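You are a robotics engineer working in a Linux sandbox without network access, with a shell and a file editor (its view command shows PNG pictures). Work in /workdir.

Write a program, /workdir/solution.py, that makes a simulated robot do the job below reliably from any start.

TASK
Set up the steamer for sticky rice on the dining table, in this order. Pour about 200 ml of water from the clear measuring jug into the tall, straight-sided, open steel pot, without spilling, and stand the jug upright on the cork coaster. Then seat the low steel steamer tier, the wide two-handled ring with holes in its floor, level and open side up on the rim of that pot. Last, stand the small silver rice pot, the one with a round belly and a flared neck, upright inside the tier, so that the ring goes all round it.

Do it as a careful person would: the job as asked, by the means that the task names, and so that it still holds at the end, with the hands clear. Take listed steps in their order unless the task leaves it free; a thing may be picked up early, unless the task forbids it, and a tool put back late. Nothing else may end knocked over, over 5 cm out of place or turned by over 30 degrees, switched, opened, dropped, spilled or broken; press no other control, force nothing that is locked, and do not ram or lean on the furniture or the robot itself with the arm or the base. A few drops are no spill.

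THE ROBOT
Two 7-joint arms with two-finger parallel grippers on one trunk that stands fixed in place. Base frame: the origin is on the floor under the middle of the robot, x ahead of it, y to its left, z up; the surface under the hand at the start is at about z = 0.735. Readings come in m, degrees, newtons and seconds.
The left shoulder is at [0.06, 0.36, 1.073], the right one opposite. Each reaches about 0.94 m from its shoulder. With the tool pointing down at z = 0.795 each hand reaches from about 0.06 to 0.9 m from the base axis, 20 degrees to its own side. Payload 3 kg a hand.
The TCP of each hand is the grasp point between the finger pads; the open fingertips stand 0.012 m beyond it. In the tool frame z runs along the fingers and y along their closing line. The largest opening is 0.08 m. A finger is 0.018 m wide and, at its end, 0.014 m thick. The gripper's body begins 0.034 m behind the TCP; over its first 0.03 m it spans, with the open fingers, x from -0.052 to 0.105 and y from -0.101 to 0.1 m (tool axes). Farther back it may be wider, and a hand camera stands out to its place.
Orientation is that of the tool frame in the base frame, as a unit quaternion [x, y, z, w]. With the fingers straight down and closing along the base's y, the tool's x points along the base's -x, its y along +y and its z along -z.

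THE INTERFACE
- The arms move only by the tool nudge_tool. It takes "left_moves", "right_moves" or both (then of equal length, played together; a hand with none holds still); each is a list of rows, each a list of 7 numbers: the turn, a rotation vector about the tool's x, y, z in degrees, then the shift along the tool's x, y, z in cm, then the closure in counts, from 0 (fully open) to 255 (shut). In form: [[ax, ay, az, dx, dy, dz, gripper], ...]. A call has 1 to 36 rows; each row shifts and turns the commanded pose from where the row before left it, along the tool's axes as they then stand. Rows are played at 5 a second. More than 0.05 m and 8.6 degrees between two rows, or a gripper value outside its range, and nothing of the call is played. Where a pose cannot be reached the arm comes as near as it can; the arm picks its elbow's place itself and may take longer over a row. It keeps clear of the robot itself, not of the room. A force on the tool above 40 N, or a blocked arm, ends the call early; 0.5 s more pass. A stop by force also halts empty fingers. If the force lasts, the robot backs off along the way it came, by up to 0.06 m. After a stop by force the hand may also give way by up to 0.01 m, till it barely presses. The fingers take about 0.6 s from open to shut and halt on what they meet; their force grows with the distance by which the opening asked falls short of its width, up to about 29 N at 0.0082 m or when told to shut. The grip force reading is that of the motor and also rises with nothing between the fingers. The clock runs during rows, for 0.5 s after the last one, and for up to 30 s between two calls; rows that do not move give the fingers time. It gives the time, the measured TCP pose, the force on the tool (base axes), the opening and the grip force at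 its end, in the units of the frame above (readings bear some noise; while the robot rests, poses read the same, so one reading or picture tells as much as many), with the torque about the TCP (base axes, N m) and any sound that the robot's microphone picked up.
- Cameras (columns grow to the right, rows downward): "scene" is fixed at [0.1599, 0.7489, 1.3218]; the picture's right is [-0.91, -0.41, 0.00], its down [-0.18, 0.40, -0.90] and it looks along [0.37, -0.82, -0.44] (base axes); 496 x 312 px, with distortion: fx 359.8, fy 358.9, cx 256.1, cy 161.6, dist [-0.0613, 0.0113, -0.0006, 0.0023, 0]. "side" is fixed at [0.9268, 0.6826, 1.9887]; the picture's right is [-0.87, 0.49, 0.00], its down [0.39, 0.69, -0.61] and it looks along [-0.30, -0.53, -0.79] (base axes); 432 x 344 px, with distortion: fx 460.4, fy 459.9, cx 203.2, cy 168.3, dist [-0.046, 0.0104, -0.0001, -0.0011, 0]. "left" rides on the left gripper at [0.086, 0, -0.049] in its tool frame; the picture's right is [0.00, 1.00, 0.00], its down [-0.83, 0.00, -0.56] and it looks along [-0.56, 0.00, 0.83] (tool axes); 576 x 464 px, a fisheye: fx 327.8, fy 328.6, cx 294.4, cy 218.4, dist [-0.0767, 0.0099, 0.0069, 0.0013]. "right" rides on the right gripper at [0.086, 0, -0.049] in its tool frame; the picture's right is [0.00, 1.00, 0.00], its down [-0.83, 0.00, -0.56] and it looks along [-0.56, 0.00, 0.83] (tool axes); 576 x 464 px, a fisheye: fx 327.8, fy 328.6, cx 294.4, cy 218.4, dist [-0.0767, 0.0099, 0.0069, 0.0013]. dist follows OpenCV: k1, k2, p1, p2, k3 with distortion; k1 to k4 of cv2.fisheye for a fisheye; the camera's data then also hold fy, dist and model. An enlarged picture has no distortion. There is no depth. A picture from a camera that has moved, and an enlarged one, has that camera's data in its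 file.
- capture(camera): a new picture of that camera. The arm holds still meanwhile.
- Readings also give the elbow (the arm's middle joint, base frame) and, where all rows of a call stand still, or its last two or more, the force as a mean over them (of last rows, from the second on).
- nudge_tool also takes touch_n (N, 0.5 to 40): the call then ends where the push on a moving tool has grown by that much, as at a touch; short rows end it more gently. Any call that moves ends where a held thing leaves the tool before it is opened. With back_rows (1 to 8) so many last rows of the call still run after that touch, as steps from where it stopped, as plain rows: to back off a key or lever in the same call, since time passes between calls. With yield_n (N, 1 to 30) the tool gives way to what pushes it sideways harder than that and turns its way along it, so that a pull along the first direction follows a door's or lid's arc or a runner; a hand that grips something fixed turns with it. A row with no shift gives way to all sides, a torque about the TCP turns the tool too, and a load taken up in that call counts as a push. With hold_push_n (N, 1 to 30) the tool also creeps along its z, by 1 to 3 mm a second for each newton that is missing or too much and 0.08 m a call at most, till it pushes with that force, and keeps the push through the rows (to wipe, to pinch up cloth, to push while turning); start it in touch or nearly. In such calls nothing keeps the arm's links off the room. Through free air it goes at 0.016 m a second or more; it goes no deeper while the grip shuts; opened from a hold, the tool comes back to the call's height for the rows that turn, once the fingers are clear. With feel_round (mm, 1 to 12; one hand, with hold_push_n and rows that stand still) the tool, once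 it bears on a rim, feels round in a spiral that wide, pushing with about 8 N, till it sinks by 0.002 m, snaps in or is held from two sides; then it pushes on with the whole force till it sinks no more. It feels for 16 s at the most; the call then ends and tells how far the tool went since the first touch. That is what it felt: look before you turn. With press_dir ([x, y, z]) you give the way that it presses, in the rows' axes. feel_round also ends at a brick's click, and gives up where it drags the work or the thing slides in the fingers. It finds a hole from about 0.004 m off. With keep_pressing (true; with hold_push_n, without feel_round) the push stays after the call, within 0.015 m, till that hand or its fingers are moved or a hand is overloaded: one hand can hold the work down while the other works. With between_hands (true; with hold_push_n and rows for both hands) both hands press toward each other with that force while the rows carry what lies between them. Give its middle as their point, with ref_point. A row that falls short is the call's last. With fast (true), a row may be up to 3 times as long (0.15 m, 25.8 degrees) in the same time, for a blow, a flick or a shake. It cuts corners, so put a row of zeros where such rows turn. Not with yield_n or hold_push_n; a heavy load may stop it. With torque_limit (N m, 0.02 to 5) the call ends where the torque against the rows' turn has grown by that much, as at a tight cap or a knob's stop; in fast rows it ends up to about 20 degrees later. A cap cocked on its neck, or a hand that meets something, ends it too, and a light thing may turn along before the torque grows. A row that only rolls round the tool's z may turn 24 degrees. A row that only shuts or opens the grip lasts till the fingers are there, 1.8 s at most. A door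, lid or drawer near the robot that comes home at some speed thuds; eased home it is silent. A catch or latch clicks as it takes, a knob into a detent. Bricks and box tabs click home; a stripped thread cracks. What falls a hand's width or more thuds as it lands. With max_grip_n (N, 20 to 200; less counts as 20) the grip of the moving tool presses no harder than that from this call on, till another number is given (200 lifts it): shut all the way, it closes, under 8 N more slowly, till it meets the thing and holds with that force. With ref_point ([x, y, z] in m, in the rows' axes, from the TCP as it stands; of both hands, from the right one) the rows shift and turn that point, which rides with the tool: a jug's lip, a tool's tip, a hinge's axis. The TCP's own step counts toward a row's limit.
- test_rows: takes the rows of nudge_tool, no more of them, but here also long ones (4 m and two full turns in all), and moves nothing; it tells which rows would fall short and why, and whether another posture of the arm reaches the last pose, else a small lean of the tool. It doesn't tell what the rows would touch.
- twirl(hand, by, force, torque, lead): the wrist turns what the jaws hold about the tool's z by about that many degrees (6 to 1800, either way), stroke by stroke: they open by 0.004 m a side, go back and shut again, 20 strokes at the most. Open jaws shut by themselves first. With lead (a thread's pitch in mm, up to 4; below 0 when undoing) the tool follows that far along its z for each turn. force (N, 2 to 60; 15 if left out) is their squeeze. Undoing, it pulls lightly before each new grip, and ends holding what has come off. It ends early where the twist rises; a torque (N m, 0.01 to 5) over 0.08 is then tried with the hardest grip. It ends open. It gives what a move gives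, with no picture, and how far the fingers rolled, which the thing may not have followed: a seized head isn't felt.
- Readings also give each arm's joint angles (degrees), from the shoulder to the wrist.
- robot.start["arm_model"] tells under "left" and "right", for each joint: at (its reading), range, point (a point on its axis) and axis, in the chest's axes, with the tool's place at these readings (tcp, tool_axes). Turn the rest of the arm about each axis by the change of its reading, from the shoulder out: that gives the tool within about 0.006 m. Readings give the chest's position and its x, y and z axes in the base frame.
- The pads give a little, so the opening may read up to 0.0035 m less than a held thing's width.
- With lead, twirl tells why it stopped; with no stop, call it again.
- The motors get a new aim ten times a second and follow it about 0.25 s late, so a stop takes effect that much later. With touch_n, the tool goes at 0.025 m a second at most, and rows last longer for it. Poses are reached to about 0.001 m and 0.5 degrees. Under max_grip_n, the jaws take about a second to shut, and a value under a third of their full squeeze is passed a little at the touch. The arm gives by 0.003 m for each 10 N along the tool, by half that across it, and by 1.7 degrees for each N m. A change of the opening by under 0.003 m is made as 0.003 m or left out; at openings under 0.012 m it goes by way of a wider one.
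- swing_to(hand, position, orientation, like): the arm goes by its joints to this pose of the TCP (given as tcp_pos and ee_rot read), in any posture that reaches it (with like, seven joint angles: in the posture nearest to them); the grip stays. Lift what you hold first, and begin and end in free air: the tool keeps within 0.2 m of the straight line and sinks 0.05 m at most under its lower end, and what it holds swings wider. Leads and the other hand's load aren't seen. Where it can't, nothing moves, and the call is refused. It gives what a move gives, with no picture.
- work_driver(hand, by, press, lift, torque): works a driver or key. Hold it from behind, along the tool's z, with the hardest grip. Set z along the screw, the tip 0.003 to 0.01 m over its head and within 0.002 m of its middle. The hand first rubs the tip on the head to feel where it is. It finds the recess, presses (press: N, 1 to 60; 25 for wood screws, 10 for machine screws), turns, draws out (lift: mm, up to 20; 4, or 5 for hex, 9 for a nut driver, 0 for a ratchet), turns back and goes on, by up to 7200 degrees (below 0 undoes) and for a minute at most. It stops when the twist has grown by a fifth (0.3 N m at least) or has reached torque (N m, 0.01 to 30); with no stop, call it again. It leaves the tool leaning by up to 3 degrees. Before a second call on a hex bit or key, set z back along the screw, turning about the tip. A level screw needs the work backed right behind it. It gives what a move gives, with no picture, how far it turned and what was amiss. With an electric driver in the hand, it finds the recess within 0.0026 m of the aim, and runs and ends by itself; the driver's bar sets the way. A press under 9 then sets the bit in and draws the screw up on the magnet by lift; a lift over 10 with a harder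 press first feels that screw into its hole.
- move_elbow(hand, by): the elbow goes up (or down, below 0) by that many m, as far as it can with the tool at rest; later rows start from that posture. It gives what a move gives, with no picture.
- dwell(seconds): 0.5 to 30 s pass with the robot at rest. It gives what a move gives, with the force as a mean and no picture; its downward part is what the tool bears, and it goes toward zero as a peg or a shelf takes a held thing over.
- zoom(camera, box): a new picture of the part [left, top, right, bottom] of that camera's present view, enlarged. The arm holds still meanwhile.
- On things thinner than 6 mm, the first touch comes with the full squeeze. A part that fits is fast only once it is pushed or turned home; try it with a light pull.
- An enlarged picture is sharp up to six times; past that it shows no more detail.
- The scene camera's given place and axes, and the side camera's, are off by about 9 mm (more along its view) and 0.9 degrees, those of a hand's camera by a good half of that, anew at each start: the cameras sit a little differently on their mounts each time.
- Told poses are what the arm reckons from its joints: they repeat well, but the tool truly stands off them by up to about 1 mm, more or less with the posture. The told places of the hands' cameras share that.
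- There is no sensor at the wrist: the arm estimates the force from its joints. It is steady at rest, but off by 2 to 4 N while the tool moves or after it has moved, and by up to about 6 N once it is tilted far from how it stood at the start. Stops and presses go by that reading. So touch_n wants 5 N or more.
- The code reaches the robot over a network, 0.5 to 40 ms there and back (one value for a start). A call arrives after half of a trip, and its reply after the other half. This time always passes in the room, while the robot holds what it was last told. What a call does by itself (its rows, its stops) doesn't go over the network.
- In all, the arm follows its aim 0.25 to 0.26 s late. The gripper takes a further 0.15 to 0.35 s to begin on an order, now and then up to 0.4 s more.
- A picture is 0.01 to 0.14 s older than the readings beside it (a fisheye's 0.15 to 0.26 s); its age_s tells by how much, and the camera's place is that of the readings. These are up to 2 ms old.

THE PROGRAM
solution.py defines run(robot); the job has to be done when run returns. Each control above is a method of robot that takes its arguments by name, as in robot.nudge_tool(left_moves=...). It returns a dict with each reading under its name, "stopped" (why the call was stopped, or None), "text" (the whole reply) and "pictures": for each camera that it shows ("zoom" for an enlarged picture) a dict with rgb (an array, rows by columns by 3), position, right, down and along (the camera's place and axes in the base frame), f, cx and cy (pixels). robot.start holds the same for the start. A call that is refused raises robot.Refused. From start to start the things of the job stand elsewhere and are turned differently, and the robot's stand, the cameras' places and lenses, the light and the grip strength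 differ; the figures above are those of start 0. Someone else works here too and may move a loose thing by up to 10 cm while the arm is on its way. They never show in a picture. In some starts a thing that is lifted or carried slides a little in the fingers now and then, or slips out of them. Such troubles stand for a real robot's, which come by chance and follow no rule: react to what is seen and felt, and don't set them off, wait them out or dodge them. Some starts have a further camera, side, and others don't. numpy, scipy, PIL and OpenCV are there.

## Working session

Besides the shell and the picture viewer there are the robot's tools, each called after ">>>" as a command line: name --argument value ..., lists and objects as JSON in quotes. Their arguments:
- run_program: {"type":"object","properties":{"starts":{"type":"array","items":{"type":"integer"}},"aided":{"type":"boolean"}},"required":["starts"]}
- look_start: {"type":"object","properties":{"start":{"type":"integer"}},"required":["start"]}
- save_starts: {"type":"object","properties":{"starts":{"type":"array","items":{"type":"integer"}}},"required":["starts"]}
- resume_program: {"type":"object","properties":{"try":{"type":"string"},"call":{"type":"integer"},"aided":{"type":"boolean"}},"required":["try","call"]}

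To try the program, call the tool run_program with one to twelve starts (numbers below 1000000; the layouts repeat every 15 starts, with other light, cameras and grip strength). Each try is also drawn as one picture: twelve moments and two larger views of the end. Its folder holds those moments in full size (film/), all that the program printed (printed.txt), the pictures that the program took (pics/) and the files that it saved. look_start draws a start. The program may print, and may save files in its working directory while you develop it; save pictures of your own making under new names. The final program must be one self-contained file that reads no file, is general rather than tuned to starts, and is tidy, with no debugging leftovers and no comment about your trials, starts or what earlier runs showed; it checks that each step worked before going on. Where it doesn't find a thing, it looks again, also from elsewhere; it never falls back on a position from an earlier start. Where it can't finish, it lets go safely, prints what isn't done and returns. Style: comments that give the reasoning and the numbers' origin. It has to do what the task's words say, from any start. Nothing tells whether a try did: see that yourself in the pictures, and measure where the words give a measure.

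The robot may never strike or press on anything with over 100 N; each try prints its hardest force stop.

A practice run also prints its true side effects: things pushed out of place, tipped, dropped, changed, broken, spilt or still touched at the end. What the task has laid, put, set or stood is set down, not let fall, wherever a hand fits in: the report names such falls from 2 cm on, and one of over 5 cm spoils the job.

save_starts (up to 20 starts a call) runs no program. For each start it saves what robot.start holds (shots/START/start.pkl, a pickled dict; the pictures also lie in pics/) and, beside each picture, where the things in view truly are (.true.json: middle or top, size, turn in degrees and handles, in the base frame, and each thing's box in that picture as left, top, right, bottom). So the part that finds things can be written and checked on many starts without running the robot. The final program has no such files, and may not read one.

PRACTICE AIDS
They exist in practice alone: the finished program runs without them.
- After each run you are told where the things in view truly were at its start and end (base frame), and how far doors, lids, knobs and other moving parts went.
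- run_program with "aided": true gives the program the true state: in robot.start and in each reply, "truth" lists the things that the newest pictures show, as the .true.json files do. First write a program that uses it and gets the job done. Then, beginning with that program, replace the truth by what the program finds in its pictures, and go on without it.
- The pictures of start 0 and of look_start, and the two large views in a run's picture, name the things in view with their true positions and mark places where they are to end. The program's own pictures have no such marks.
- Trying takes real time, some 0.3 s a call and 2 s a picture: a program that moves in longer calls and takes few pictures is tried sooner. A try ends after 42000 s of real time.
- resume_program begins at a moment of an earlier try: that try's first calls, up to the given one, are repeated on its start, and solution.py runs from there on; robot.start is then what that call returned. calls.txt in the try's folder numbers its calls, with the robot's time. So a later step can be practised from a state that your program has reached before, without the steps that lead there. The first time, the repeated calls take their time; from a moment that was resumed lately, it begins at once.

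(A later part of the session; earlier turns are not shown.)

```bash
cd /workdir && ls && wc -l src/*.py hook.py && cat build.sh && cat src/0_head.py src/a_base.py src/b_arm.py
```

```text
build.sh
dev.py
ex1.py
ex2.py
ex3.py
ex4.py
ex5.py
ex6.py
ex7.py
geo.py
hook.py
lib0.py
mont.py
mounts.pkl
pics
proj0.py
runs
shots
show.py
solution.py
src
start0
t1.py
t10.py
t2.py
t3.py
t4.py
t5.py
t6.py
t7.py
t8.py
t9.py
tab.py
v
    1 src/0_head.py
  151 src/a_base.py
  132 src/b_arm.py
  127 src/c_see.py
  140 src/c_shape.py
   41 src/c_water.py
   82 src/d_plan.py
  366 src/e_job.py
   79 hook.py
 1119 total
#!/bin/bash
# build.sh [mode guard_seconds]
cd /workdir
cat src/0_head.py src/[a-e]_*.py > solution.py
if [ -n "$1" ]; then printf '\nMODE="%s"; GUARD=%s\n' $1 $2 >> solution.py; cat hook.py >> solution.py; fi
python -c "import solution"; wc -l solution.py
"""Set up the steamer."""
import functools
import itertools

import cv2
import numpy as np
from scipy.optimize import brentq, least_squares, minimize
from scipy.spatial.transform import Rotation

# ----------------------------------------------------------------------------------------------
# The robot (figures from its data sheet) and the things (measured in rectified close pictures)
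# ----------------------------------------------------------------------------------------------
UP = np.array([0.0, 0.0, 1.0])
TABLE_Z = 0.735
HANDS = ("left", "right")
SIDE = {"left": 1, "right": -1}
SHOULDER = {hand: np.array([0.06, 0.36 * SIDE[hand], 1.073]) for hand in HANDS}
TOOL_DOWN = np.diag([-1.0, 1.0, -1.0])          # fingers down, camera toward the robot
CAMERA_ON_TOOL = np.array([0.086, 0.0, -0.049])
CAMERA_PITCH = 34.2                             # degrees between the tool's z and the camera's view
ROW_S, MAX_ROWS = 0.2, 36
OPEN, SHUT = 0, 255
AJAR = 120                                      # 42 mm: 19 mm of play on each side of a thin wall


class Failure(Exception):
    """A step could not be done; the text says why."""


def turn(vector):
    """Rotation matrix of a rotation vector in degrees."""
    return Rotation.from_rotvec(vector, degrees=True).as_matrix()


def heading(degrees):
    """Level unit vector(s) at this azimuth."""
    a = np.radians(degrees)
    return np.stack([np.cos(a), np.sin(a), np.zeros_like(a)], -1)


def azimuth(vector):
    return np.degrees(np.arctan2(vector[1], vector[0]))


def wrap(degrees):
    return (degrees + 180.0) % 360.0 - 180.0


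class Pose:
    """A frame: its origin p and its axes R (columns) in the parent frame."""

    def __init__(self, p, R=np.eye(3)):
        self.p, self.R = np.array(p, float), R

    def __matmul__(self, other):
        return Pose(self.p + self.R @ other.p, self.R @ other.R)

    def inverse(self):
        return Pose(-self.R.T @ self.p, self.R.T)

    def apply(self, points):
        return points @ self.R.T + self.p

    def moved(self, shift):
        return Pose(self.p + shift, self.R)

    def at_height(self, z):
        return Pose([self.p[0], self.p[1], z], self.R)

    def tilt(self):
        """Degrees between the frame's z and the vertical."""
        return np.degrees(np.arccos(np.clip(abs(self.R[2, 2]), 0, 1)))

    def yaw(self):
        return azimuth(self.R[:, 0])


def upright(p, yaw=0.0):
    return Pose(p, turn(yaw * UP))


def box_points(x0, x1, y0, y1, z0, z1):
    """Points about 1 cm apart on the faces of a box."""
    axes = [np.linspace(a, b, int((b - a) / 0.011) + 2) for a, b in ((x0, x1), (y0, y1), (z0, z1))]
    grid = np.stack(np.meshgrid(*axes, indexing="ij"), -1)
    face = np.ones(grid.shape[:3], bool)
    face[1:-1, 1:-1, 1:-1] = False
    return grid[face]


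def tube_points(radius, z0, z1):
    """Points about 1 cm apart on the side of a cylinder about z."""
    ring = radius * heading(np.linspace(0, 360, int(2 * np.pi * radius / 0.011), endpoint=False))
    return np.vstack([ring + z * UP for z in np.linspace(z0, z1, int((z1 - z0) / 0.011) + 2)])


# The hand in the tool frame: body, camera with its stalk, the block opposite it, and the wrist.
HAND_POINTS = np.vstack([box_points(-0.032, 0.032, -0.101, 0.101, -0.11, -0.034),
                         box_points(0.03, 0.105, -0.02, 0.02, -0.11, -0.03),
                         box_points(-0.055, -0.03, -0.02, 0.02, -0.075, -0.034),
                         tube_points(0.06, -0.26, -0.11)])
FINGER_POINTS = box_points(-0.009, 0.009, -0.036, 0.036, -0.034, 0.012)


class Kind:
    """The shape of a round thing. Its frame lies in the middle of its top, x toward a handle."""

    def __init__(self, name, height, radius, rim, foot, handle=(), handles=0, wall=None):
        self.name, self.height = name, height
        self.radius = radius                    # of the widest part of the body
        self.rim = rim                          # radii of the edges seen on its top
        self.foot = foot                        # radius of its lowest visible edge
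        self.wall = wall                        # pinch: radius, depth under the rim, flare in degrees
        corners = np.reshape(handle, (-1, 3))   # along the middle of the handle's bar
        bar = [np.linspace(a, b, 6) for a, b in zip(corners, corners[1:])]
        self.bars = [b @ turn(180 * k * UP).T for k in range(handles) for b in bar]
        self.handles = handles
        self.points = np.vstack([tube_points(radius, -height, 0), *self.bars])


JUG = Kind("jug", 0.110, 0.043, (0.0433, 0.0405), 0.0395, handles=1, wall=(0.0413, 0.012, 1.8),
           handle=[(0.043, 0, -0.013), (0.078, 0, -0.019), (0.077, 0, -0.076), (0.041, 0, -0.083)])
POT = Kind("pot", 0.190, 0.116, (0.116, 0.112), 0.1135, handles=2,
           handle=[(0.110, -0.030, -0.022), (0.157, -0.028, -0.014),
                   (0.157, 0.028, -0.014), (0.110, 0.030, -0.022)])
TIER = Kind("tier", 0.078, 0.1165, (0.1167, 0.1125), 0.114, handles=2, wall=(0.113, 0.020, 0.0),
            handle=[(0.110, -0.030, -0.018), (0.157, -0.028, -0.010),
                    (0.157, 0.028, -0.010), (0.110, 0.030, -0.018)])
RICE = Kind("rice pot", 0.143, 0.066, (0.057, 0.055), None, wall=(0.0525, 0.016, 12.5))
COASTER = Kind("coaster", 0.006, 0.047, (0.0467, 0.040), None)


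def standing(kind, xy, yaw=0.0, base=TABLE_Z):
    return upright([xy[0], xy[1], base + kind.height], yaw)


def clearance(points, things):
    """Least distance of the points from the things, taken as solid right down to the table."""
    least = 0.1
    for kind, pose in things.items():
        local = pose.inverse().apply(points)
        gap = np.hypot(local[:, 0], local[:, 1]) - kind.radius
        distance = np.hypot(np.maximum(gap, 0), np.maximum(local[:, 2], 0))
        least = min(least, distance.min())
        near = local[distance < 0.08]
        if kind.bars and len(near):
            offset = near[:, None] - np.vstack(kind.bars)
            offset[..., 2] = np.maximum(offset[..., 2], 0)
            least = min(least, np.linalg.norm(offset, axis=2).min() - 0.005)    # bars are 1 cm thick
    return least


# ----------------------------------------------------------------------------------------------
# Moving an arm
# ----------------------------------------------------------------------------------------------
def tool_pose(p, yaw=0.0, lean=(0.0, 0.0, 0.0)):
    """The tool pointing down, turned by yaw, then leant by a level rotation vector."""
    return Pose(p, turn(lean) @ turn(yaw * UP) @ TOOL_DOWN)


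def camera_pose(eye, yaw, pitch):
    """The tool pose that puts its camera at eye, facing yaw, pitch degrees up from straight down."""
    pose = tool_pose(eye, yaw, (CAMERA_PITCH - pitch) * heading(yaw + 90.0))
    return pose.moved(-pose.R @ CAMERA_ON_TOOL)


class Arm:
    """One arm: smooth paths made of nudge_tool rows, the fingers, and what it can reach."""

    def __init__(self, robot, hand):
        self.robot, self.hand = robot, hand
        self.reading = robot.start
        self.grip = OPEN

    def read(self, name):
        return self.reading[f"{self.hand}_{name}"]

    def pose(self):
        return Pose(self.read("tcp_pos"), Rotation.from_quat(self.read("ee_rot")).as_matrix())

    def coordinates(self, pose):
        """Place, lean and yaw; the yaw is unwrapped so that paths never cross the wrist's stop."""
        z = -pose.R[:, 2]
        axis = np.cross(UP, z)
        lean = axis * np.degrees(np.arctan2(np.linalg.norm(axis), z[2])) / (np.linalg.norm(axis) + 1e-12)
        yaw = azimuth((turn(-lean) @ pose.R @ TOOL_DOWN)[:, 0])
        middle = self.middle_yaw(pose.p)
        return np.array([*pose.p, *lean, middle + wrap(yaw - middle)])

    def middle_yaw(self, p):
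        """The yaw at which the last joint (-209 to 119 degrees) is in the middle of its range."""
        return azimuth(p - SHOULDER[self.hand]) - 45.0 * SIDE[self.hand]

    def twist(self, pose):
        """Degrees from that middle; the joint has 164."""
        return abs(self.coordinates(pose)[6] - self.middle_yaw(pose.p))

    def spare_reach(self, pose):
        """Metres left before the arm is stretched or folded. By the arm model the wrist's centre lies
        0.207 behind the TCP and 0.088 off the tool's axis, and 0.213 to 0.719 from the shoulder."""
        to_wrist = pose.p - 0.207 * pose.R[:, 2] - SHOULDER[self.hand]
        along = to_wrist @ pose.R[:, 2]
        across = np.linalg.norm(to_wrist - along * pose.R[:, 2])
        distance = np.hypot(along, across - 0.088)
        return min(0.719 - distance, distance - 0.213)

    def rows(self, start, poses):
        rows = []
        for pose in poses:
            step = start.inverse() @ pose
            rotation = Rotation.from_matrix(step.R).as_rotvec(degrees=True)
            rows.append([*map(float, rotation), *map(float, 100 * step.p), self.grip])
            start = pose
        return rows

    def sample(self, path, speed, turn_speed, ramp=0.6):
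        """The path as poses one row apart, grouped in calls that each ease in and out."""
        knots = np.array([self.coordinates(pose) for pose in [self.pose(), *path]])
        step = np.diff(knots, axis=0)
        turned = np.linalg.norm(step[:, 3:6], axis=1) + np.abs(step[:, 6])
        lasts = np.maximum(np.linalg.norm(step[:, :3], axis=1) / speed, turned / turn_speed)
        times = np.concatenate([[0], np.cumsum(lasts + 1e-6)])
        count = int(times[-1] / (MAX_ROWS * ROW_S - ramp - 3 * ROW_S)) + 1
        span = times[-1] / count
        n = int(np.ceil((span + ramp) / ROW_S))
        t = (np.arange(n) + 0.5) * ROW_S
        pace = np.minimum(1, np.minimum(t, n * ROW_S - t) / ramp)
        share = np.cumsum(pace) / pace.sum()
        calls = [np.stack([np.interp(span * (k + share), times, c) for c in knots.T], 1)
                 for k in range(count)]
        return [[tool_pose(c[:3], c[6], c[3:6]) for c in call] for call in calls]

    def play(self, rows, **options):
        self.reading = self.robot.nudge_tool(**{f"{self.hand}_moves": rows}, **options)
        return self.reading["stopped"]

    def go(self, *path, speed=0.2, turn_speed=38.0, **options):
        """Follow the path; return why it was stopped, or None."""
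        for poses in self.sample(path, speed, turn_speed):
            stopped = self.play(self.rows(self.pose(), poses), **options)
            if stopped:
                return stopped
        return None

    def miss(self, goal):
        """How far the tool is from the goal, a degree counting as 2 mm."""
        error = self.pose().inverse() @ goal
        angle = np.degrees(Rotation.from_matrix(error.R).magnitude())
        return max(np.linalg.norm(error.p), 0.002 * angle)

    def move(self, *path, **options):
        """Follow the path to its end, or fail."""
        stopped = self.go(*path, **options)
        if not stopped and self.miss(path[-1]) > 0.004:
            stopped = self.go(path[-1], speed=0.05, turn_speed=15.0)
        if stopped or self.miss(path[-1]) > 0.01:
            raise Failure(f"the {self.hand} arm did not get there ({stopped or 'out of reach'})")

    def can_follow(self, *path):
        """Ask the robot whether the arm could follow this path from where it stands."""
        knots = [self.coordinates(pose) for pose in [self.pose(), *path]]
        poses = []
        for a, b in zip(knots, knots[1:]):      # in turns of under 60 degrees, to keep their sense
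            n = int(np.abs(b - a)[3:].max() / 60) + 1
            poses += [tool_pose(c[:3], c[6], c[3:6]) for c in np.linspace(a, b, n + 1)[1:]]
        reply = self.robot.test_rows(**{f"{self.hand}_moves": self.rows(self.pose(), poses)})
        return "would fall short" not in reply["text"]

    def set_grip(self, counts):
        self.grip = counts
        self.play([[0, 0, 0, 0, 0, 0, counts]] * 3)

    def rest(self, seconds):
        self.reading = self.robot.dwell(seconds=seconds)


def pinch(kind, pose, where, side):
    """The tool pose that pinches the thing's wall at this azimuth, with the pads flat on it.
    side says whether the thing's middle lies toward the tool's +y or -y."""
    radius, depth, flare = kind.wall
    out = heading(where)
    return tool_pose(pose.p + radius * out - depth * UP, where + 90.0 * side, flare * np.cross(UP, out))
```

```bash
cd /workdir && cat src/e_job.py
```

```text
# ----------------------------------------------------------------------------------------------
# The job. One hand works while the other watches from the side, so every look is a stereo pair.
# ----------------------------------------------------------------------------------------------
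SURE = 0.29                                     # the agreement that proves a thing; chance gives about 0.1
LIKELY = 0.18                                   # and that bears out a half hidden one where it is expected
SEATED = {JUG: 0.010, TIER: 0.007, RICE: 0.03}  # how far off its seat's middle a thing may end
TRIES = 5


def parked(hand):
    return tool_pose([0.42, 0.45 * SIDE[hand], 1.2])


def apart(a, b):
    return np.linalg.norm((a.p - b.p)[:2])


class Job:
    def __init__(self, robot):
        self.robot = robot
        self.arms = {hand: Arm(robot, hand) for hand in HANDS}
        self.mounts = {hand: Pose((0, 0, 0)) for hand in HANDS}
        self.things = {}                        # the pose in which each thing last stood
        self.lost = []                          # things that were not where they were expected
        self.arm = self.watcher = self.watcher_view = None
        self.held = self.in_hand = None         # what the working hand holds, and its pose in the tool frame
        self.first_ml = None                    # what the jug held at first
        self.poured_ml = 0.0

    # -- Looking ---------------------------------------------------------------------------------
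    def picture(self, arm):
        arm.rest(0.5)                           # a picture is up to 0.26 s older than its camera's place
        return View(self.robot.capture(camera=arm.hand)["pictures"][arm.hand], self.mounts[arm.hand])

    def close_up(self, arm, view, point, radius):
        """An enlarged picture of what lies about the point, by a camera that still has this view."""
        rows, columns = view.rgb.shape[:2]
        half = view.focal[0] * radius / np.linalg.norm(point - view.camera.p)
        u, v = np.clip(view.project(point)[0], 0, [columns, rows])
        box = np.clip([u - half, v - half, u + half, v + half], 0, [columns, rows] * 2)
        reply = self.robot.zoom(camera=arm.hand, box=[int(edge) for edge in box])
        return View(reply["pictures"]["zoom"], self.mounts[arm.hand])

    def look(self, point):
        """The working hand's picture, and the watching hand's of what lies about the point."""
        return [self.picture(self.arm), self.close_up(self.watcher, self.watcher_view, point, 0.19)]

    def survey(self):
        """Look over the table from both hands, calibrate their cameras and find all five things."""
        shots = [(hand, self.robot.start["pictures"][hand]) for hand in HANDS]
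        for hand, arm in self.arms.items():
            arm.grip = AJAR
            arm.move(parked(hand))
        for shift in (0.0, -0.08, 0.08):        # if something isn't found, look again from elsewhere
            for hand, arm in self.arms.items():
                side = SIDE[hand]
                # Widely different turns tell the camera's shift from its tilt.
                for pose in (tool_pose([0.62 + shift, 0.15 * side, 1.17], -90.0 * side),
                             tool_pose([0.58 + shift, 0.12 * side, 1.17], 40.0 * side),
                             camera_pose([0.5 + shift / 2, 0.17 * side, 1.22], 0.0, 0.0),
                             camera_pose([0.42 + shift, 0.45 * side, 1.27], -70.0 * side, 50.0)):
                    arm.move(pose)
                    arm.rest(0.5)
                    shots.append((hand, self.robot.capture(camera=hand)["pictures"][hand]))
                arm.move(parked(hand))
            self.mounts = calibrate([(hand, View(picture)) for hand, picture in shots])
            views = [View(picture, self.mounts[hand]) for hand, picture in shots]
            self.things, missing = {}, []
            for kind in (POT, TIER, RICE, COASTER, JUG):        # the plainest first
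                pose, sure = search(kind, views, self.things)
                if sure > SURE:
                    self.things[kind] = fit_handles(kind, pose, views)
                else:
                    missing.append(kind.name)
            if not missing:
                return
        raise Failure(f"the {' and the '.join(missing)} could not be found")

    def locate(self, kind, views):
        """Bring a standing thing's place up to date; returns how far it lay from where it was
        thought to be, or None if these views don't show it."""
        old = self.things[kind]
        pose, sure = fit_standing(kind, old, views)
        if sure < SURE:                         # it is half hidden, or it has been moved
            pose, elsewhere = search(kind, views, self.things, old.p, old.p[2] - kind.height)
            if elsewhere < max(SURE, sure + 0.05):
                return 0.0 if sure > LIKELY else None
        self.things[kind] = upright(pose.p, old.yaw())
        return apart(pose, old)

    def has_moved(self, kind, views):
        """Whether someone has moved the thing since it was last seen."""
        distance = self.locate(kind, views)
        if distance is None:
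            self.lost.append(kind)
            raise Failure(f"the {kind.name} is not where it was")
        return distance > 0.01

    def view_from_above(self, point, yaw):
        """Put the working hand's camera 0.28 m over the point, looking down as steeply as it can."""
        for pitch in (10.0, 25.0, 40.0, 50.0):
            eye = point + 0.28 * (UP - np.tan(np.radians(pitch)) * heading(yaw))
            pose = camera_pose(eye, yaw, pitch)
            if self.arm.spare_reach(pose) > 0.03:
                break
        self.travel(pose)

    def find(self, kind):
        """Look closely at a thing and at its handles; if it isn't there, search for it from elsewhere,
        on its seat as well as on the table."""
        for offset in (0.0, 50.0, -50.0):
            last = self.things[kind].p
            self.view_from_above(last, azimuth(last - SHOULDER[self.arm.hand]) + offset)
            views = self.look(last)
            if self.locate(kind, views) is None or agreement(kind, self.things[kind], views) < SURE:
                places = [search(kind, views, self.things)]
                if kind in GOES_ON:
                    on_seat = seat(kind, self.things).p
                    places.append(search(kind, views, self.things, on_seat, on_seat[2] - kind.height))
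                pose, sure = max(places, key=lambda place: place[1])
                if sure < SURE:
                    continue
                self.things[kind] = pose
            if kind.handles:
                pose = self.things[kind]
                near = self.close_up(self.arm, views[0], pose.p - 0.02 * UP, kind.radius + 0.06)
                self.things[kind] = fit_handles(kind, pose, [near, views[1]])
            return views
        raise Failure(f"the {kind.name} is not to be seen standing upright")

    def load(self):
        """The pose of the held thing."""
        return self.arm.pose() @ self.in_hand

    def check_load(self, views):
        """See how the held thing hangs in the fingers now."""
        if not self.gripping():
            raise Failure(f"the {self.held.name} is no longer in the fingers")
        tool = self.arm.pose()
        pose, sure = fit_held(self.held, self.load(), tool, views)
        if sure > LIKELY:
            self.in_hand = tool.inverse() @ pose

    # -- Handling --------------------------------------------------------------------------------
    def gripping(self):
        """Whether a wall, 2 to 5 mm thick, keeps the shut fingers apart."""
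        return self.arm.grip == SHUT and 0.0008 < self.arm.read("opening") < 0.012

    def travel(self, goal):
        """Take the empty hand to the goal by way of a height that clears all the things."""
        here = self.arm.pose()
        clear = max(pose.p[2] for pose in self.things.values()) + 0.07
        self.arm.move(here.at_height(max(here.p[2], clear)), goal.at_height(max(goal.p[2], clear)), goal)

    def choose_hands(self, kind):
        """Give the thing to the hand that manages both ends best. Only the left reaches far enough to pour."""
        def merit(arm):
            value, tool = plan_pinches(arm, kind, self.things)[0]
            in_hand = tool.inverse() @ self.things[kind]
            value = min(value, plan_seat(arm, kind, in_hand, self.things, 0.0)[0])
            return value - 0.2 * np.linalg.norm(self.things[kind].p - SHOULDER[arm.hand])
        self.arm = self.arms["left"] if kind is JUG else max(self.arms.values(), key=merit)
        self.watcher = next(arm for arm in self.arms.values() if arm is not self.arm)
        self.watcher_view = None

    def watch(self, *kinds):
        """Post the free hand 0.38 m to the side of these things, out of the working arm's way. It aims
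        at the carrying height, so that its own fingers hide nothing."""
        places = np.array([self.things[kind].p for kind in kinds])
        middle = (places.min(0) + places.max(0)) / 2
        side = SIDE[self.watcher.hand]
        eye = np.array([max(0.42, middle[0] - 0.2), side * (max(side * places[:, 1]) + 0.38), 1.25])
        if self.watcher_view is None or np.linalg.norm(eye - self.watcher_view.camera.p) > 0.12:
            sight = np.append(middle[:2], 1.0) - eye
            pitch = np.degrees(np.arctan2(np.hypot(*sight[:2]), -sight[2]))
            self.watcher.move(camera_pose(eye, azimuth(sight), pitch))
            self.watcher_view = self.picture(self.watcher)

    def take(self, kind):
        """Pinch the thing and lift it to the carrying height."""
        self.find(kind)
        lift = (carry_height(kind, self.things) - self.things[kind].p[2]) * UP
        for value, tool in plan_pinches(self.arm, kind, self.things):
            if value > 0 and self.arm.can_follow(tool.moved(0.12 * UP), tool, tool.moved(lift)):
                break
        else:
            raise Failure(f"there is no room or reach to take the {kind.name}")
        grasp = self.things[kind].inverse() @ tool
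        # Someone may move it meanwhile: look with the fingertips just over the rim, and again astride it.
        self.travel(tool.moved(0.045 * UP))
        for astride in (False, True):
            if astride:
                tool = self.things[kind] @ grasp
                self.arm.move(tool.moved(0.04 * UP), tool, speed=0.025, touch_n=12)
            if self.has_moved(kind, self.look(self.things[kind].p - 0.04 * UP)):
                raise Failure(f"the {kind.name} has been moved")
        self.arm.set_grip(SHUT)
        if not self.gripping():
            raise Failure(f"the fingers missed the wall of the {kind.name}")
        # The shutting pads square the wall, so the middle comes to lie on their closing line.
        self.held, self.in_hand = kind, grasp.inverse()
        tool = self.arm.pose()
        self.arm.move(tool.moved(0.02 * UP), speed=0.03)
        self.arm.move(tool.moved(lift), speed=0.08)
        self.check_load(self.look(self.load().p - 0.04 * UP))

    def carry(self, goal):
        """Take the held thing, level and at the carrying height, in a straight line to over the goal."""
        def tool(pose):
            return pose.at_height(carry_height(self.held, self.things)) @ self.in_hand.inverse()
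        start = upright(self.load().p, self.load().yaw())
        by = self.arm.coordinates(tool(goal))[6] - self.arm.coordinates(tool(start))[6]
        path = [upright(start.p + share * (goal.p - start.p), start.yaw() + share * by)
                for share in np.linspace(0, 1, 9)]
        self.arm.move(*map(tool, path), speed=0.1, turn_speed=30.0)

    def hold_at(self, pose, speed=0.06):
        self.arm.move(pose @ self.in_hand.inverse(), speed=speed, turn_speed=10.0)

    def set_down(self, pose):
        """Lower the held thing from just over this pose till it stands, let go and lift the hand."""
        tool = pose @ self.in_hand.inverse()
        for _ in range(3):                      # the force reading is rough: a touch far too high is tried again
            self.arm.go(tool.moved(-0.005 * UP), speed=0.012, touch_n=8)
            if self.arm.pose().p[2] < tool.p[2] + 0.005:
                break
        self.things[self.held] = upright(self.load().p, self.load().yaw()).at_height(pose.p[2])
        self.release()

    def release(self):
        self.arm.set_grip(AJAR)
        self.held = None
        self.arm.move(self.arm.pose().moved(0.06 * UP), speed=0.06)

    def put(self):
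        """Stand the held thing on its seat, looking at both on the way down."""
        kind, under = self.held, GOES_ON[self.held]
        for _ in range(TRIES):
            value, goal = plan_seat(self.arm, kind, self.in_hand, self.things, self.load().yaw())
            if value < 0:
                raise Failure(f"there is no room or reach to put the {kind.name} on the {under.name}")
            self.carry(goal)
            self.watch(under)
            for gap in (None, 0.02):
                if gap:
                    self.hold_at(seat(kind, self.things, goal.yaw()).moved(gap * UP))
                views = self.look((self.load().p + self.things[under].p) / 2 - 0.05 * UP)
                self.check_load(views)
                if self.has_moved(under, views if kind is JUG else views[1:]):      # steel blocks the hand's view
                    break
            else:
                goal = seat(kind, self.things, goal.yaw())
                self.hold_at(goal.moved(0.01 * UP))
                self.set_down(goal)
                return
        raise Failure(f"the {under.name} keeps moving")

    def recover(self):
        """After a mishap: stand what is still held back where it came from, and clear the hand."""
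        if self.held and self.gripping():
            home = self.things[self.held]
            self.watch(self.held, GOES_ON[self.held], POT)
            self.carry(home)
            self.hold_at(home.moved(0.015 * UP))
            self.set_down(home)
        else:
            self.release()
        self.travel(parked(self.arm.hand))

    # -- Pouring ---------------------------------------------------------------------------------
    def measure(self):
        """Millilitres in the held jug."""
        self.arm.rest(2.0)                      # till the sloshing has died down
        views = self.look(self.load().p - 0.05 * UP)
        self.check_load(views)
        return water_in(self.load(), views)[0]

    def tip(self, ml_now, ml_left):
        """Tip the jug over the pot till it keeps ml_left, and bring it back upright."""
        brim, last = tilt_keeping(ml_now), tilt_keeping(ml_left - 4.0)
        ready, close = brim - 23.0, brim - 13.0
        start = self.arm.pose()

        def pose(tilt):
            return pouring_pose(self.in_hand, self.things[POT], yaw, tilt)
        for _ in range(TRIES):
            along = azimuth(self.things[POT].p - SHOULDER[self.arm.hand])
            for yaw in (along, along - 20.0, along - 40.0):     # turned inward, it needs less reach
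                path = [pose(ready).moved(0.035 * UP), *map(pose, np.linspace(close, last, 5))]
                if min(map(self.arm.spare_reach, path)) > 0.025 and self.arm.can_follow(*path):
                    break
            else:
                raise Failure("the pot is out of reach for pouring")
            self.arm.move(path[0], speed=0.08, turn_speed=25.0)
            self.arm.move(pose(ready).moved(0.01 * UP), pose(close), speed=0.05, turn_speed=10.0)
            if not self.has_moved(POT, self.look(self.things[POT].p)):
                break
            self.arm.move(path[0], speed=0.05, turn_speed=15.0)
        else:
            raise Failure("the pot keeps moving")
        # Briskly, at 15 degrees a second: a thin, slow stream clings to the jug and runs down it.
        stopped = self.arm.go(*map(pose, np.linspace(close, last, 15)[1:]), turn_speed=15.0)
        if not stopped:
            self.arm.rest(1.0)
        self.arm.move(*map(pose, np.linspace(last if not stopped else close, close, 8)), turn_speed=40.0)
        self.arm.rest(2.0)                      # the last drops fall into the pot
        self.arm.move(path[0], speed=0.05, turn_speed=15.0)
        self.arm.move(start, speed=0.08, turn_speed=25.0)

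    def pour(self):
        for _ in range(3):
            ml = self.measure()
            if self.first_ml is None:
                self.first_ml = ml
            self.poured_ml = self.first_ml - ml
            if self.poured_ml > WANTED_ML - 25.0 or ml < 25.0:
                return
            self.tip(ml, self.first_ml - WANTED_ML)

    # -- The three steps -------------------------------------------------------------------------
    def is_seated(self, kind):
        """See from above whether the thing stands in the middle of its seat."""
        views = self.find(kind)
        if kind is JUG:                         # the other seats are hidden, and were seen just before
            self.locate(COASTER, views)
        error = self.things[kind].p - seat(kind, self.things).p
        return np.hypot(*error[:2]) < SEATED[kind] and abs(error[2]) < 0.003

    def bring(self, kind):
        """Bring a thing to its seat (the jug by way of the pot), starting anew after a mishap."""
        why = None
        for _ in range(TRIES):
            try:
                self.choose_hands(kind)
                self.watch(kind, GOES_ON[kind], POT)
                while self.lost:
                    self.find(self.lost.pop())
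                self.take(kind)
                if kind is JUG:
                    self.pour()
                self.put()
                if self.is_seated(kind):
                    self.travel(parked(self.arm.hand))
                    return
                raise Failure(f"the {kind.name} stands off the middle of the {GOES_ON[kind].name}")
            except (Failure, self.robot.Refused) as trouble:
                why = trouble
                print(f"Starting the step anew: {why}.")
                self.recover()
        raise Failure(why)


def run(robot):
    job = Job(robot)
    steps = {JUG: "pour the water and stand the jug on the coaster",
             TIER: "seat the tier on the pot",
             RICE: "stand the rice pot in the tier"}
    try:
        job.survey()
        for kind in list(steps):
            job.bring(kind)
            del steps[kind]
    except (Failure, robot.Refused) as why:
        print(f"Stopped: {why}. Not done: {'; '.join(steps.values())}.")
        return
    print(f"Done; about {job.poured_ml:.0f} ml were poured.")
```

```bash
cd /workdir && cat src/c_see.py src/c_shape.py src/c_water.py
```

```text
# ----------------------------------------------------------------------------------------------
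# Pictures from the hands' cameras
# ----------------------------------------------------------------------------------------------
GRID_STEP = 0.002                               # about one pixel from the survey's height
GRID = np.dstack(np.meshgrid(np.arange(0.2, 1.05, GRID_STEP), np.arange(-0.7, 0.7, GRID_STEP), [0.0]))


def edge_field(rgb, blur, faint):
    """Per pixel, the edge's direction as a doubled-angle vector whose length levels off at 1 for
    slopes well over faint (grey levels a pixel): so a glass edge can count like the bold cloth."""
    smooth = cv2.GaussianBlur(rgb, (0, 0), 0.7)
    gx = cv2.Scharr(smooth, -1, 1, 0, scale=1 / 32)
    gy = cv2.Scharr(smooth, -1, 0, 1, scale=1 / 32)
    xx, yy, xy = (gx * gx).mean(2), (gy * gy).mean(2), (gx * gy).mean(2)
    edges = np.dstack([xx - yy, 2 * xy]) / (xx + yy + faint ** 2)[..., None]
    return cv2.GaussianBlur(edges, (0, 0), blur) if blur else edges


class View:
    """A picture with its camera. mount is the camera's true frame within the told one."""

    def __init__(self, picture, mount=Pose((0, 0, 0))):
        self.rgb = picture["rgb"].astype(np.float32)
        axes = np.stack([picture["right"], picture["down"], picture["along"]], 1)
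        self.told = Pose(picture["position"], Rotation.from_matrix(axes).as_matrix())
        self.camera = self.told @ mount
        self.focal = np.array([picture["f"], picture.get("fy", picture["f"])])
        self.middle = np.array([picture["cx"], picture["cy"]])
        self.fisheye = picture["dist"] if picture.get("model") == "fisheye" else None

    def project(self, points):
        """Pixels of the points, and which of them the picture shows."""
        local = (points - self.camera.p) @ self.camera.R
        flat, depth = local[..., :2], local[..., 2]
        if self.fisheye is None:
            flat = flat / np.maximum(depth, 1e-3)[..., None]
        else:
            off = np.hypot(flat[..., 0], flat[..., 1]) + 1e-9
            angle = np.arctan2(off, depth)
            bent = angle * np.polyval([*self.fisheye[::-1], 1.0], angle ** 2)
            flat = flat * (bent / off)[..., None]
        pixels = flat * self.focal + self.middle
        rows, columns = self.rgb.shape[:2]
        seen = (pixels > 2).all(-1) & (pixels < [columns - 3, rows - 3]).all(-1)
        # The gripper's body hides all beyond 30 degrees down the picture; the lens ends at 58.
        seen &= (local[..., 1] < 0.58 * depth) & (depth > 0.53 * np.linalg.norm(local, axis=-1))
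        return pixels, seen

    def sample(self, image, pixels):
        """Values of an image of this picture's size at these pixels, interpolated."""
        rows, columns = image.shape[:2]
        u = np.clip(pixels[..., 0], 0, columns - 1.001)
        v = np.clip(pixels[..., 1], 0, rows - 1.001)
        i, j = v.astype(int), u.astype(int)
        a, b = (v - i)[..., None], (u - j)[..., None]
        return ((1 - a) * ((1 - b) * image[i, j] + b * image[i, j + 1])
                + a * ((1 - b) * image[i + 1, j] + b * image[i + 1, j + 1]))

    @functools.lru_cache(maxsize=28)
    def edge_map(self, blur, faint):
        return edge_field(self.rgb, blur, faint)

    def plan_view(self, z):
        """The picture redrawn on the table's grid, as if all it shows lay at height z."""
        pixels, seen = self.project(GRID + z * UP)
        return cv2.remap(self.rgb, pixels.astype(np.float32), None, cv2.INTER_LINEAR), seen

    def edge_match(self, points, tangents, blur, faint):
        """For points of a curve: 1 where an edge runs along it, -1 across it, 0 if none or unseen."""
        pixels, seen = self.project(points)
        way = self.project(points + 1e-3 * tangents)[0] - pixels
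        du, dv = way[..., 0], way[..., 1]
        edges = self.sample(self.edge_map(blur, faint), pixels)
        match = (edges[..., 0] * (dv * dv - du * du) - edges[..., 1] * 2 * du * dv) / (du * du + dv * dv + 1e-12)
        return match * seen, seen

    def cloth_corners(self):
        """Where the cloth's checks meet, on the table as this view puts it."""
        colour, seen = self.plan_view(TABLE_Z)
        seen &= np.linalg.norm(GRID + TABLE_Z * UP - self.camera.p, axis=2) < 0.75   # farther off they smear
        grey = colour[..., 1] / (colour[..., 0] + 10)                    # white 0.95, red 0.2
        smooth = cv2.GaussianBlur(grey, (0, 0), 3)
        saddle = cv2.Sobel(smooth, -1, 1, 1) ** 2 - cv2.Sobel(smooth, -1, 2, 0) * cv2.Sobel(smooth, -1, 0, 2)
        peaks = (saddle == cv2.dilate(saddle, np.ones((15, 15)))) & (saddle > 2e-3)
        peaks &= cv2.erode(seen.astype(np.uint8), np.ones((21, 21)), borderValue=0) > 0
        found = np.argwhere(peaks)[:, None, ::-1].astype(np.float32)
        if not len(found):
            return np.zeros((0, 3))
        found = cv2.cornerSubPix(grey, np.ascontiguousarray(found), (5, 5), (-1, -1),
                                 (cv2.TERM_CRITERIA_COUNT, 10, 0))[:, 0]
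        # A true crossing looks the same when turned half round; the edge of a thing doesn't.
        patches = [cv2.getRectSubPix(grey, (15, 15), tuple(map(float, c))) for c in found]
        true = [np.corrcoef(p.ravel(), p[::-1, ::-1].ravel())[0, 1] > 0.95 for p in patches]
        return GRID[0, 0] + TABLE_Z * UP + GRID_STEP * np.pad(found[true], ((0, 0), (0, 1)))


def calibrate(views):
    """Find how each hand's camera really sits (off by some 5 mm and 0.5 degrees): the mounts
    under which all views agree on where the cloth's corners are. views: (hand, View) pairs."""
    corners = [view.cloth_corners() for _, view in views]
    which = np.concatenate([[k] * len(c) for k, c in enumerate(corners)]).astype(int)
    rays = [(c - view.told.p) @ view.told.R for c, (_, view) in zip(corners, views)]

    def mounts(x):
        return {hand: Pose(0.005 * m[:3], turn(0.5 * m[3:])) for hand, m in zip(HANDS, x.reshape(2, 6))}

    def on_table(x):
        mount, places = mounts(x), []
        for ray, (hand, view) in zip(rays, views):
            camera = view.told @ mount[hand]
            way = ray @ camera.R.T
            places.append(camera.p[:2] + way[:, :2] * (TABLE_Z - camera.p[2]) / way[:, 2:])
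        return np.vstack(places)

    def errors(x, i, j):
        places = on_table(x)
        return np.concatenate([(places[i] - places[j]).ravel() / 0.001, x])

    x = np.zeros(12)
    for gate in (0.025, 0.005):                 # first under half a check, then tight
        places = on_table(x)
        close = np.linalg.norm(places[:, None] - places, axis=2) < gate
        i, j = np.nonzero(close & (which[:, None] < which))
        x = least_squares(errors, x, args=(i, j), loss="soft_l1").x
    return mounts(x)


# ----------------------------------------------------------------------------------------------
# Finding the things: their known outlines are laid over the pictures' edges
# ----------------------------------------------------------------------------------------------
AROUND = np.arange(0.0, 360.0, 4.0)
FAINT = {JUG: 2.5, POT: 10.0, TIER: 6.0, RICE: 8.0, COASTER: 6.0}    # slope of each one's usual edge


def circle(radius, z=0.0):
    return radius * heading(AROUND) + z * UP, heading(AROUND + 90.0)


def body_edges(kind, eye):
    """Points and tangents, in the thing's frame, of the edges that a camera at eye sees."""
    parts = [circle(radius) for radius in kind.rim]
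    if kind.foot:
        points, tangents = circle(kind.foot, -kind.height)
        facing = ((eye - points) * heading(AROUND)).sum(1) > 0
        parts.append((points[facing], tangents[facing]))
    if kind is JUG and np.hypot(*eye[:2]) > 1.5 * kind.radius:
        # Glass shows best where it is seen edge on: along the two lines of its tapering silhouette.
        taper = (kind.radius - kind.foot) / kind.height
        depth = kind.height * np.linspace(0.05, 0.95, 20)
        radius = kind.radius - taper * depth
        grazing = (radius + taper * (eye[2] + depth)) / np.hypot(*eye[:2])
        spread = np.degrees(np.arccos(np.clip(grazing, -1, 1)))
        for sign in (-1, 1):
            points = radius[:, None] * heading(azimuth(eye) + sign * spread) - depth[:, None] * UP
            parts.append((points, np.tile(UP, (len(points), 1))))
    return np.vstack([p for p, _ in parts]), np.vstack([t for _, t in parts])


def handle_edges(kind, eye):
    """The same for the two sides of each 9 mm bar of its handles."""
    points = np.vstack(kind.bars)
    tangents = np.vstack([np.tile(bar[-1] - bar[0], (len(bar), 1)) for bar in kind.bars])
    across = np.cross(tangents, points - eye)
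    across *= 0.0045 / np.linalg.norm(across, axis=1, keepdims=True)
    tangents /= np.linalg.norm(tangents, axis=1, keepdims=True)
    return np.vstack([points + across, points - across]), np.vstack([tangents, tangents])


def agreement(kind, pose, views, edges=body_edges, blur=0.0):
    """How well the pictures bear out the thing at this pose: about 0 by chance, 1 at best."""
    total, count = 0.0, 0.0
    for view in views:
        points, tangents = edges(kind, pose.inverse().apply(view.camera.p))
        match, seen = view.edge_match(pose.apply(points), tangents @ pose.R.T, blur, FAINT[kind])
        total += match.sum()
        count += max(seen.sum(), 0.4 * len(seen))       # a glimpse of a short arc proves little
    return total / count


def best_fit(score, size, grids):
    """The offsets (mm or degrees) that maximise score(offsets, blur): the best on each grid in turn,
    in blurred pictures, then refined in ever sharper ones. A grid gives values for some offsets."""
    x = np.zeros(size)
    for grid in grids:
        tries = np.tile(x, (np.prod([len(values) for values in grid.values()]), 1))
        tries[:, list(grid)] = list(itertools.product(*grid.values()))
        x = max(tries, key=lambda y: score(y, 3.0))
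    for blur, step in ((3.0, 2.0), (1.2, 1.0), (0.0, 0.5)):
        simplex = x + step * np.vstack([np.zeros(size), np.eye(size)])
        x = minimize(lambda y: -score(y, blur), x, method="Nelder-Mead",
                     options={"initial_simplex": simplex, "xatol": 0.1, "fatol": 2e-3}).x
    return x


def fit_standing(kind, pose, views):
    """Slide an upright thing's outline onto the pictures. Returns its pose and the agreement."""
    def place(x):
        return pose.moved([0.001 * x[0], 0.001 * x[1], 0])
    near = range(-6, 7, 3)
    fitted = place(best_fit(lambda x, blur: agreement(kind, place(x), views, blur=blur), 2, [{0: near, 1: near}]))
    return fitted, agreement(kind, fitted, views)


def fit_held(kind, pose, tool, views):
    """The same for a thing in the fingers. About the tool's x, y and z it may sag, swing and be
    squared by the pads, and it may slide down; sideways it has only the play of the cameras' errors."""
    def place(x):
        hinge = turn(tool.R @ x[:3])
        return Pose(tool.p + hinge @ (pose.p - tool.p) + tool.R @ x[3:] / 1000, hinge @ pose.R)

    def score(x, blur):
        return agreement(kind, place(x), views, blur=blur) - 0.003 * (x[3] ** 2 + x[4] ** 2)
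    angles, slides = range(-12, 13, 2), range(-3, 13, 3)
    grids = [{0: angles[3:-3], 2: angles}, {1: angles, 5: slides}, {0: angles[3:-3], 2: angles}]
    fitted = place(best_fit(score, 6, grids))
    return fitted, agreement(kind, fitted, views)


def fit_handles(kind, pose, views):
    """The upright pose turned so that its handles lie where the pictures show them."""
    if not kind.handles:
        return pose
    turned = [upright(pose.p, yaw) for yaw in np.arange(0.0, 360.0 / kind.handles, 2.0)]
    return max(turned, key=lambda candidate: agreement(kind, candidate, views, handle_edges, 0.7))


def ring_map(kind, views, z, radius):
    """For each place on the grid: how well a level ring about it, at height z, follows the
    pictures' edges, times the share of its inside that has the thing's colour."""
    n = int(radius / GRID_STEP) + 3
    u, v = np.meshgrid(np.arange(-n, n + 1), np.arange(-n, n + 1))
    off = np.hypot(u, v) - radius / GRID_STEP
    ring, disc, twice = np.exp(-off ** 2), 1.0 * (off < -2), 2 * np.arctan2(v, u)
    edges = coloured = shown = 0
    for view in views:
        colour, seen = view.plan_view(z)
        red, green, blue = np.moveaxis(colour, 2, 0)
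        if kind is COASTER:                     # cork is near (190, 150, 85)
            right = (green > 0.55 * red) & (green - blue > 0.12 * red)
        else:                                   # steel and water are pale; the red checks' share is 0.25
            right = np.minimum(green, blue) > 0.5 * red
        edges = edges + edge_field(colour, 0, FAINT[kind]) * seen[..., None]
        coloured, shown = coloured + (right & seen), shown + seen

    def mean(image, kernel, weight=1.0):
        return cv2.filter2D(image.astype(np.float32), -1, weight * kernel / kernel.sum())
    follows = mean(edges[..., 0], ring, np.cos(twice)) + mean(edges[..., 1], ring, np.sin(twice))
    share = mean(coloured, disc) / (mean(shown, disc) + 1e-3)
    return follows / (mean(shown, ring) + 0.25 * len(views)) * share ** 2


def search(kind, views, others, near=None, base=TABLE_Z):
    """The best place for a thing that stands at height base: anywhere that the others leave free,
    or within 14 cm of near (things get moved by up to 10). Returns its pose and the agreement."""
    scores = ring_map(kind, views, base + kind.height, kind.rim[0] - 0.001)
    if kind is JUG:                             # the water's edge is plainer than the rim
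        levels = np.arange(0.02, 0.09, 0.007)
        scores += np.max([ring_map(kind, views, base + level, 0.0385) for level in levels], 0)
    for other, pose in others.items():
        if base == TABLE_Z and other is not kind and COASTER not in (kind, other):
            scores[np.linalg.norm(GRID[..., :2] - pose.p[:2], axis=2) < 0.9 * (other.radius + kind.radius)] = -1
    if near is not None:
        scores[np.linalg.norm(GRID[..., :2] - near[:2], axis=2) > 0.14] = -1
    place = GRID[np.unravel_index(scores.argmax(), scores.shape)]
    return fit_standing(kind, standing(kind, place, base=base), views)


# ----------------------------------------------------------------------------------------------
# The water
# ----------------------------------------------------------------------------------------------
WANTED_ML = 200.0
JUG_DEPTH = 0.106                               # inside; the radius grows from 36.6 to 40.5 mm


def inner_radius(level):
    return 0.0366 + (0.0405 - 0.0366) * level / JUG_DEPTH


def ml_at(level):
    """Volume of the cone's frustum up to this level."""
    low, high = inner_radius(0.0), inner_radius(level)
    return 1e6 * np.pi * level * (low * low + low * high + high * high) / 3


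def ml_kept(tilt):
    """What the jug can hold at this tilt: thin slices, each cut off by the level of the lip."""
    level = (np.arange(200) + 0.5) * JUG_DEPTH / 200
    radius = inner_radius(level)
    edge = inner_radius(JUG_DEPTH) - (JUG_DEPTH - level) / np.tan(np.radians(tilt))
    half = np.arccos(np.clip(edge / radius, -1, 1))
    return 1e6 * JUG_DEPTH * np.mean(radius ** 2 * (half - np.sin(2 * half) / 2))


def tilt_keeping(ml):
    return brentq(lambda tilt: ml_kept(tilt) - np.clip(ml, 1.0, 480.0), 1.0, 92.0)


def water_in(jug, views):
    """Millilitres in the jug, from the level ring where the water meets the glass, and how well
    the pictures show that ring."""
    def shown(level):
        points, tangents = circle(inner_radius(level))
        middle = jug.apply((level - JUG_DEPTH) * UP)
        return np.mean([view.edge_match(points + middle, tangents, 0.7, FAINT[JUG])[0] for view in views])
    level = max(np.arange(0.005, 0.098, 0.00025), key=shown)
    return ml_at(level), shown(level)
```

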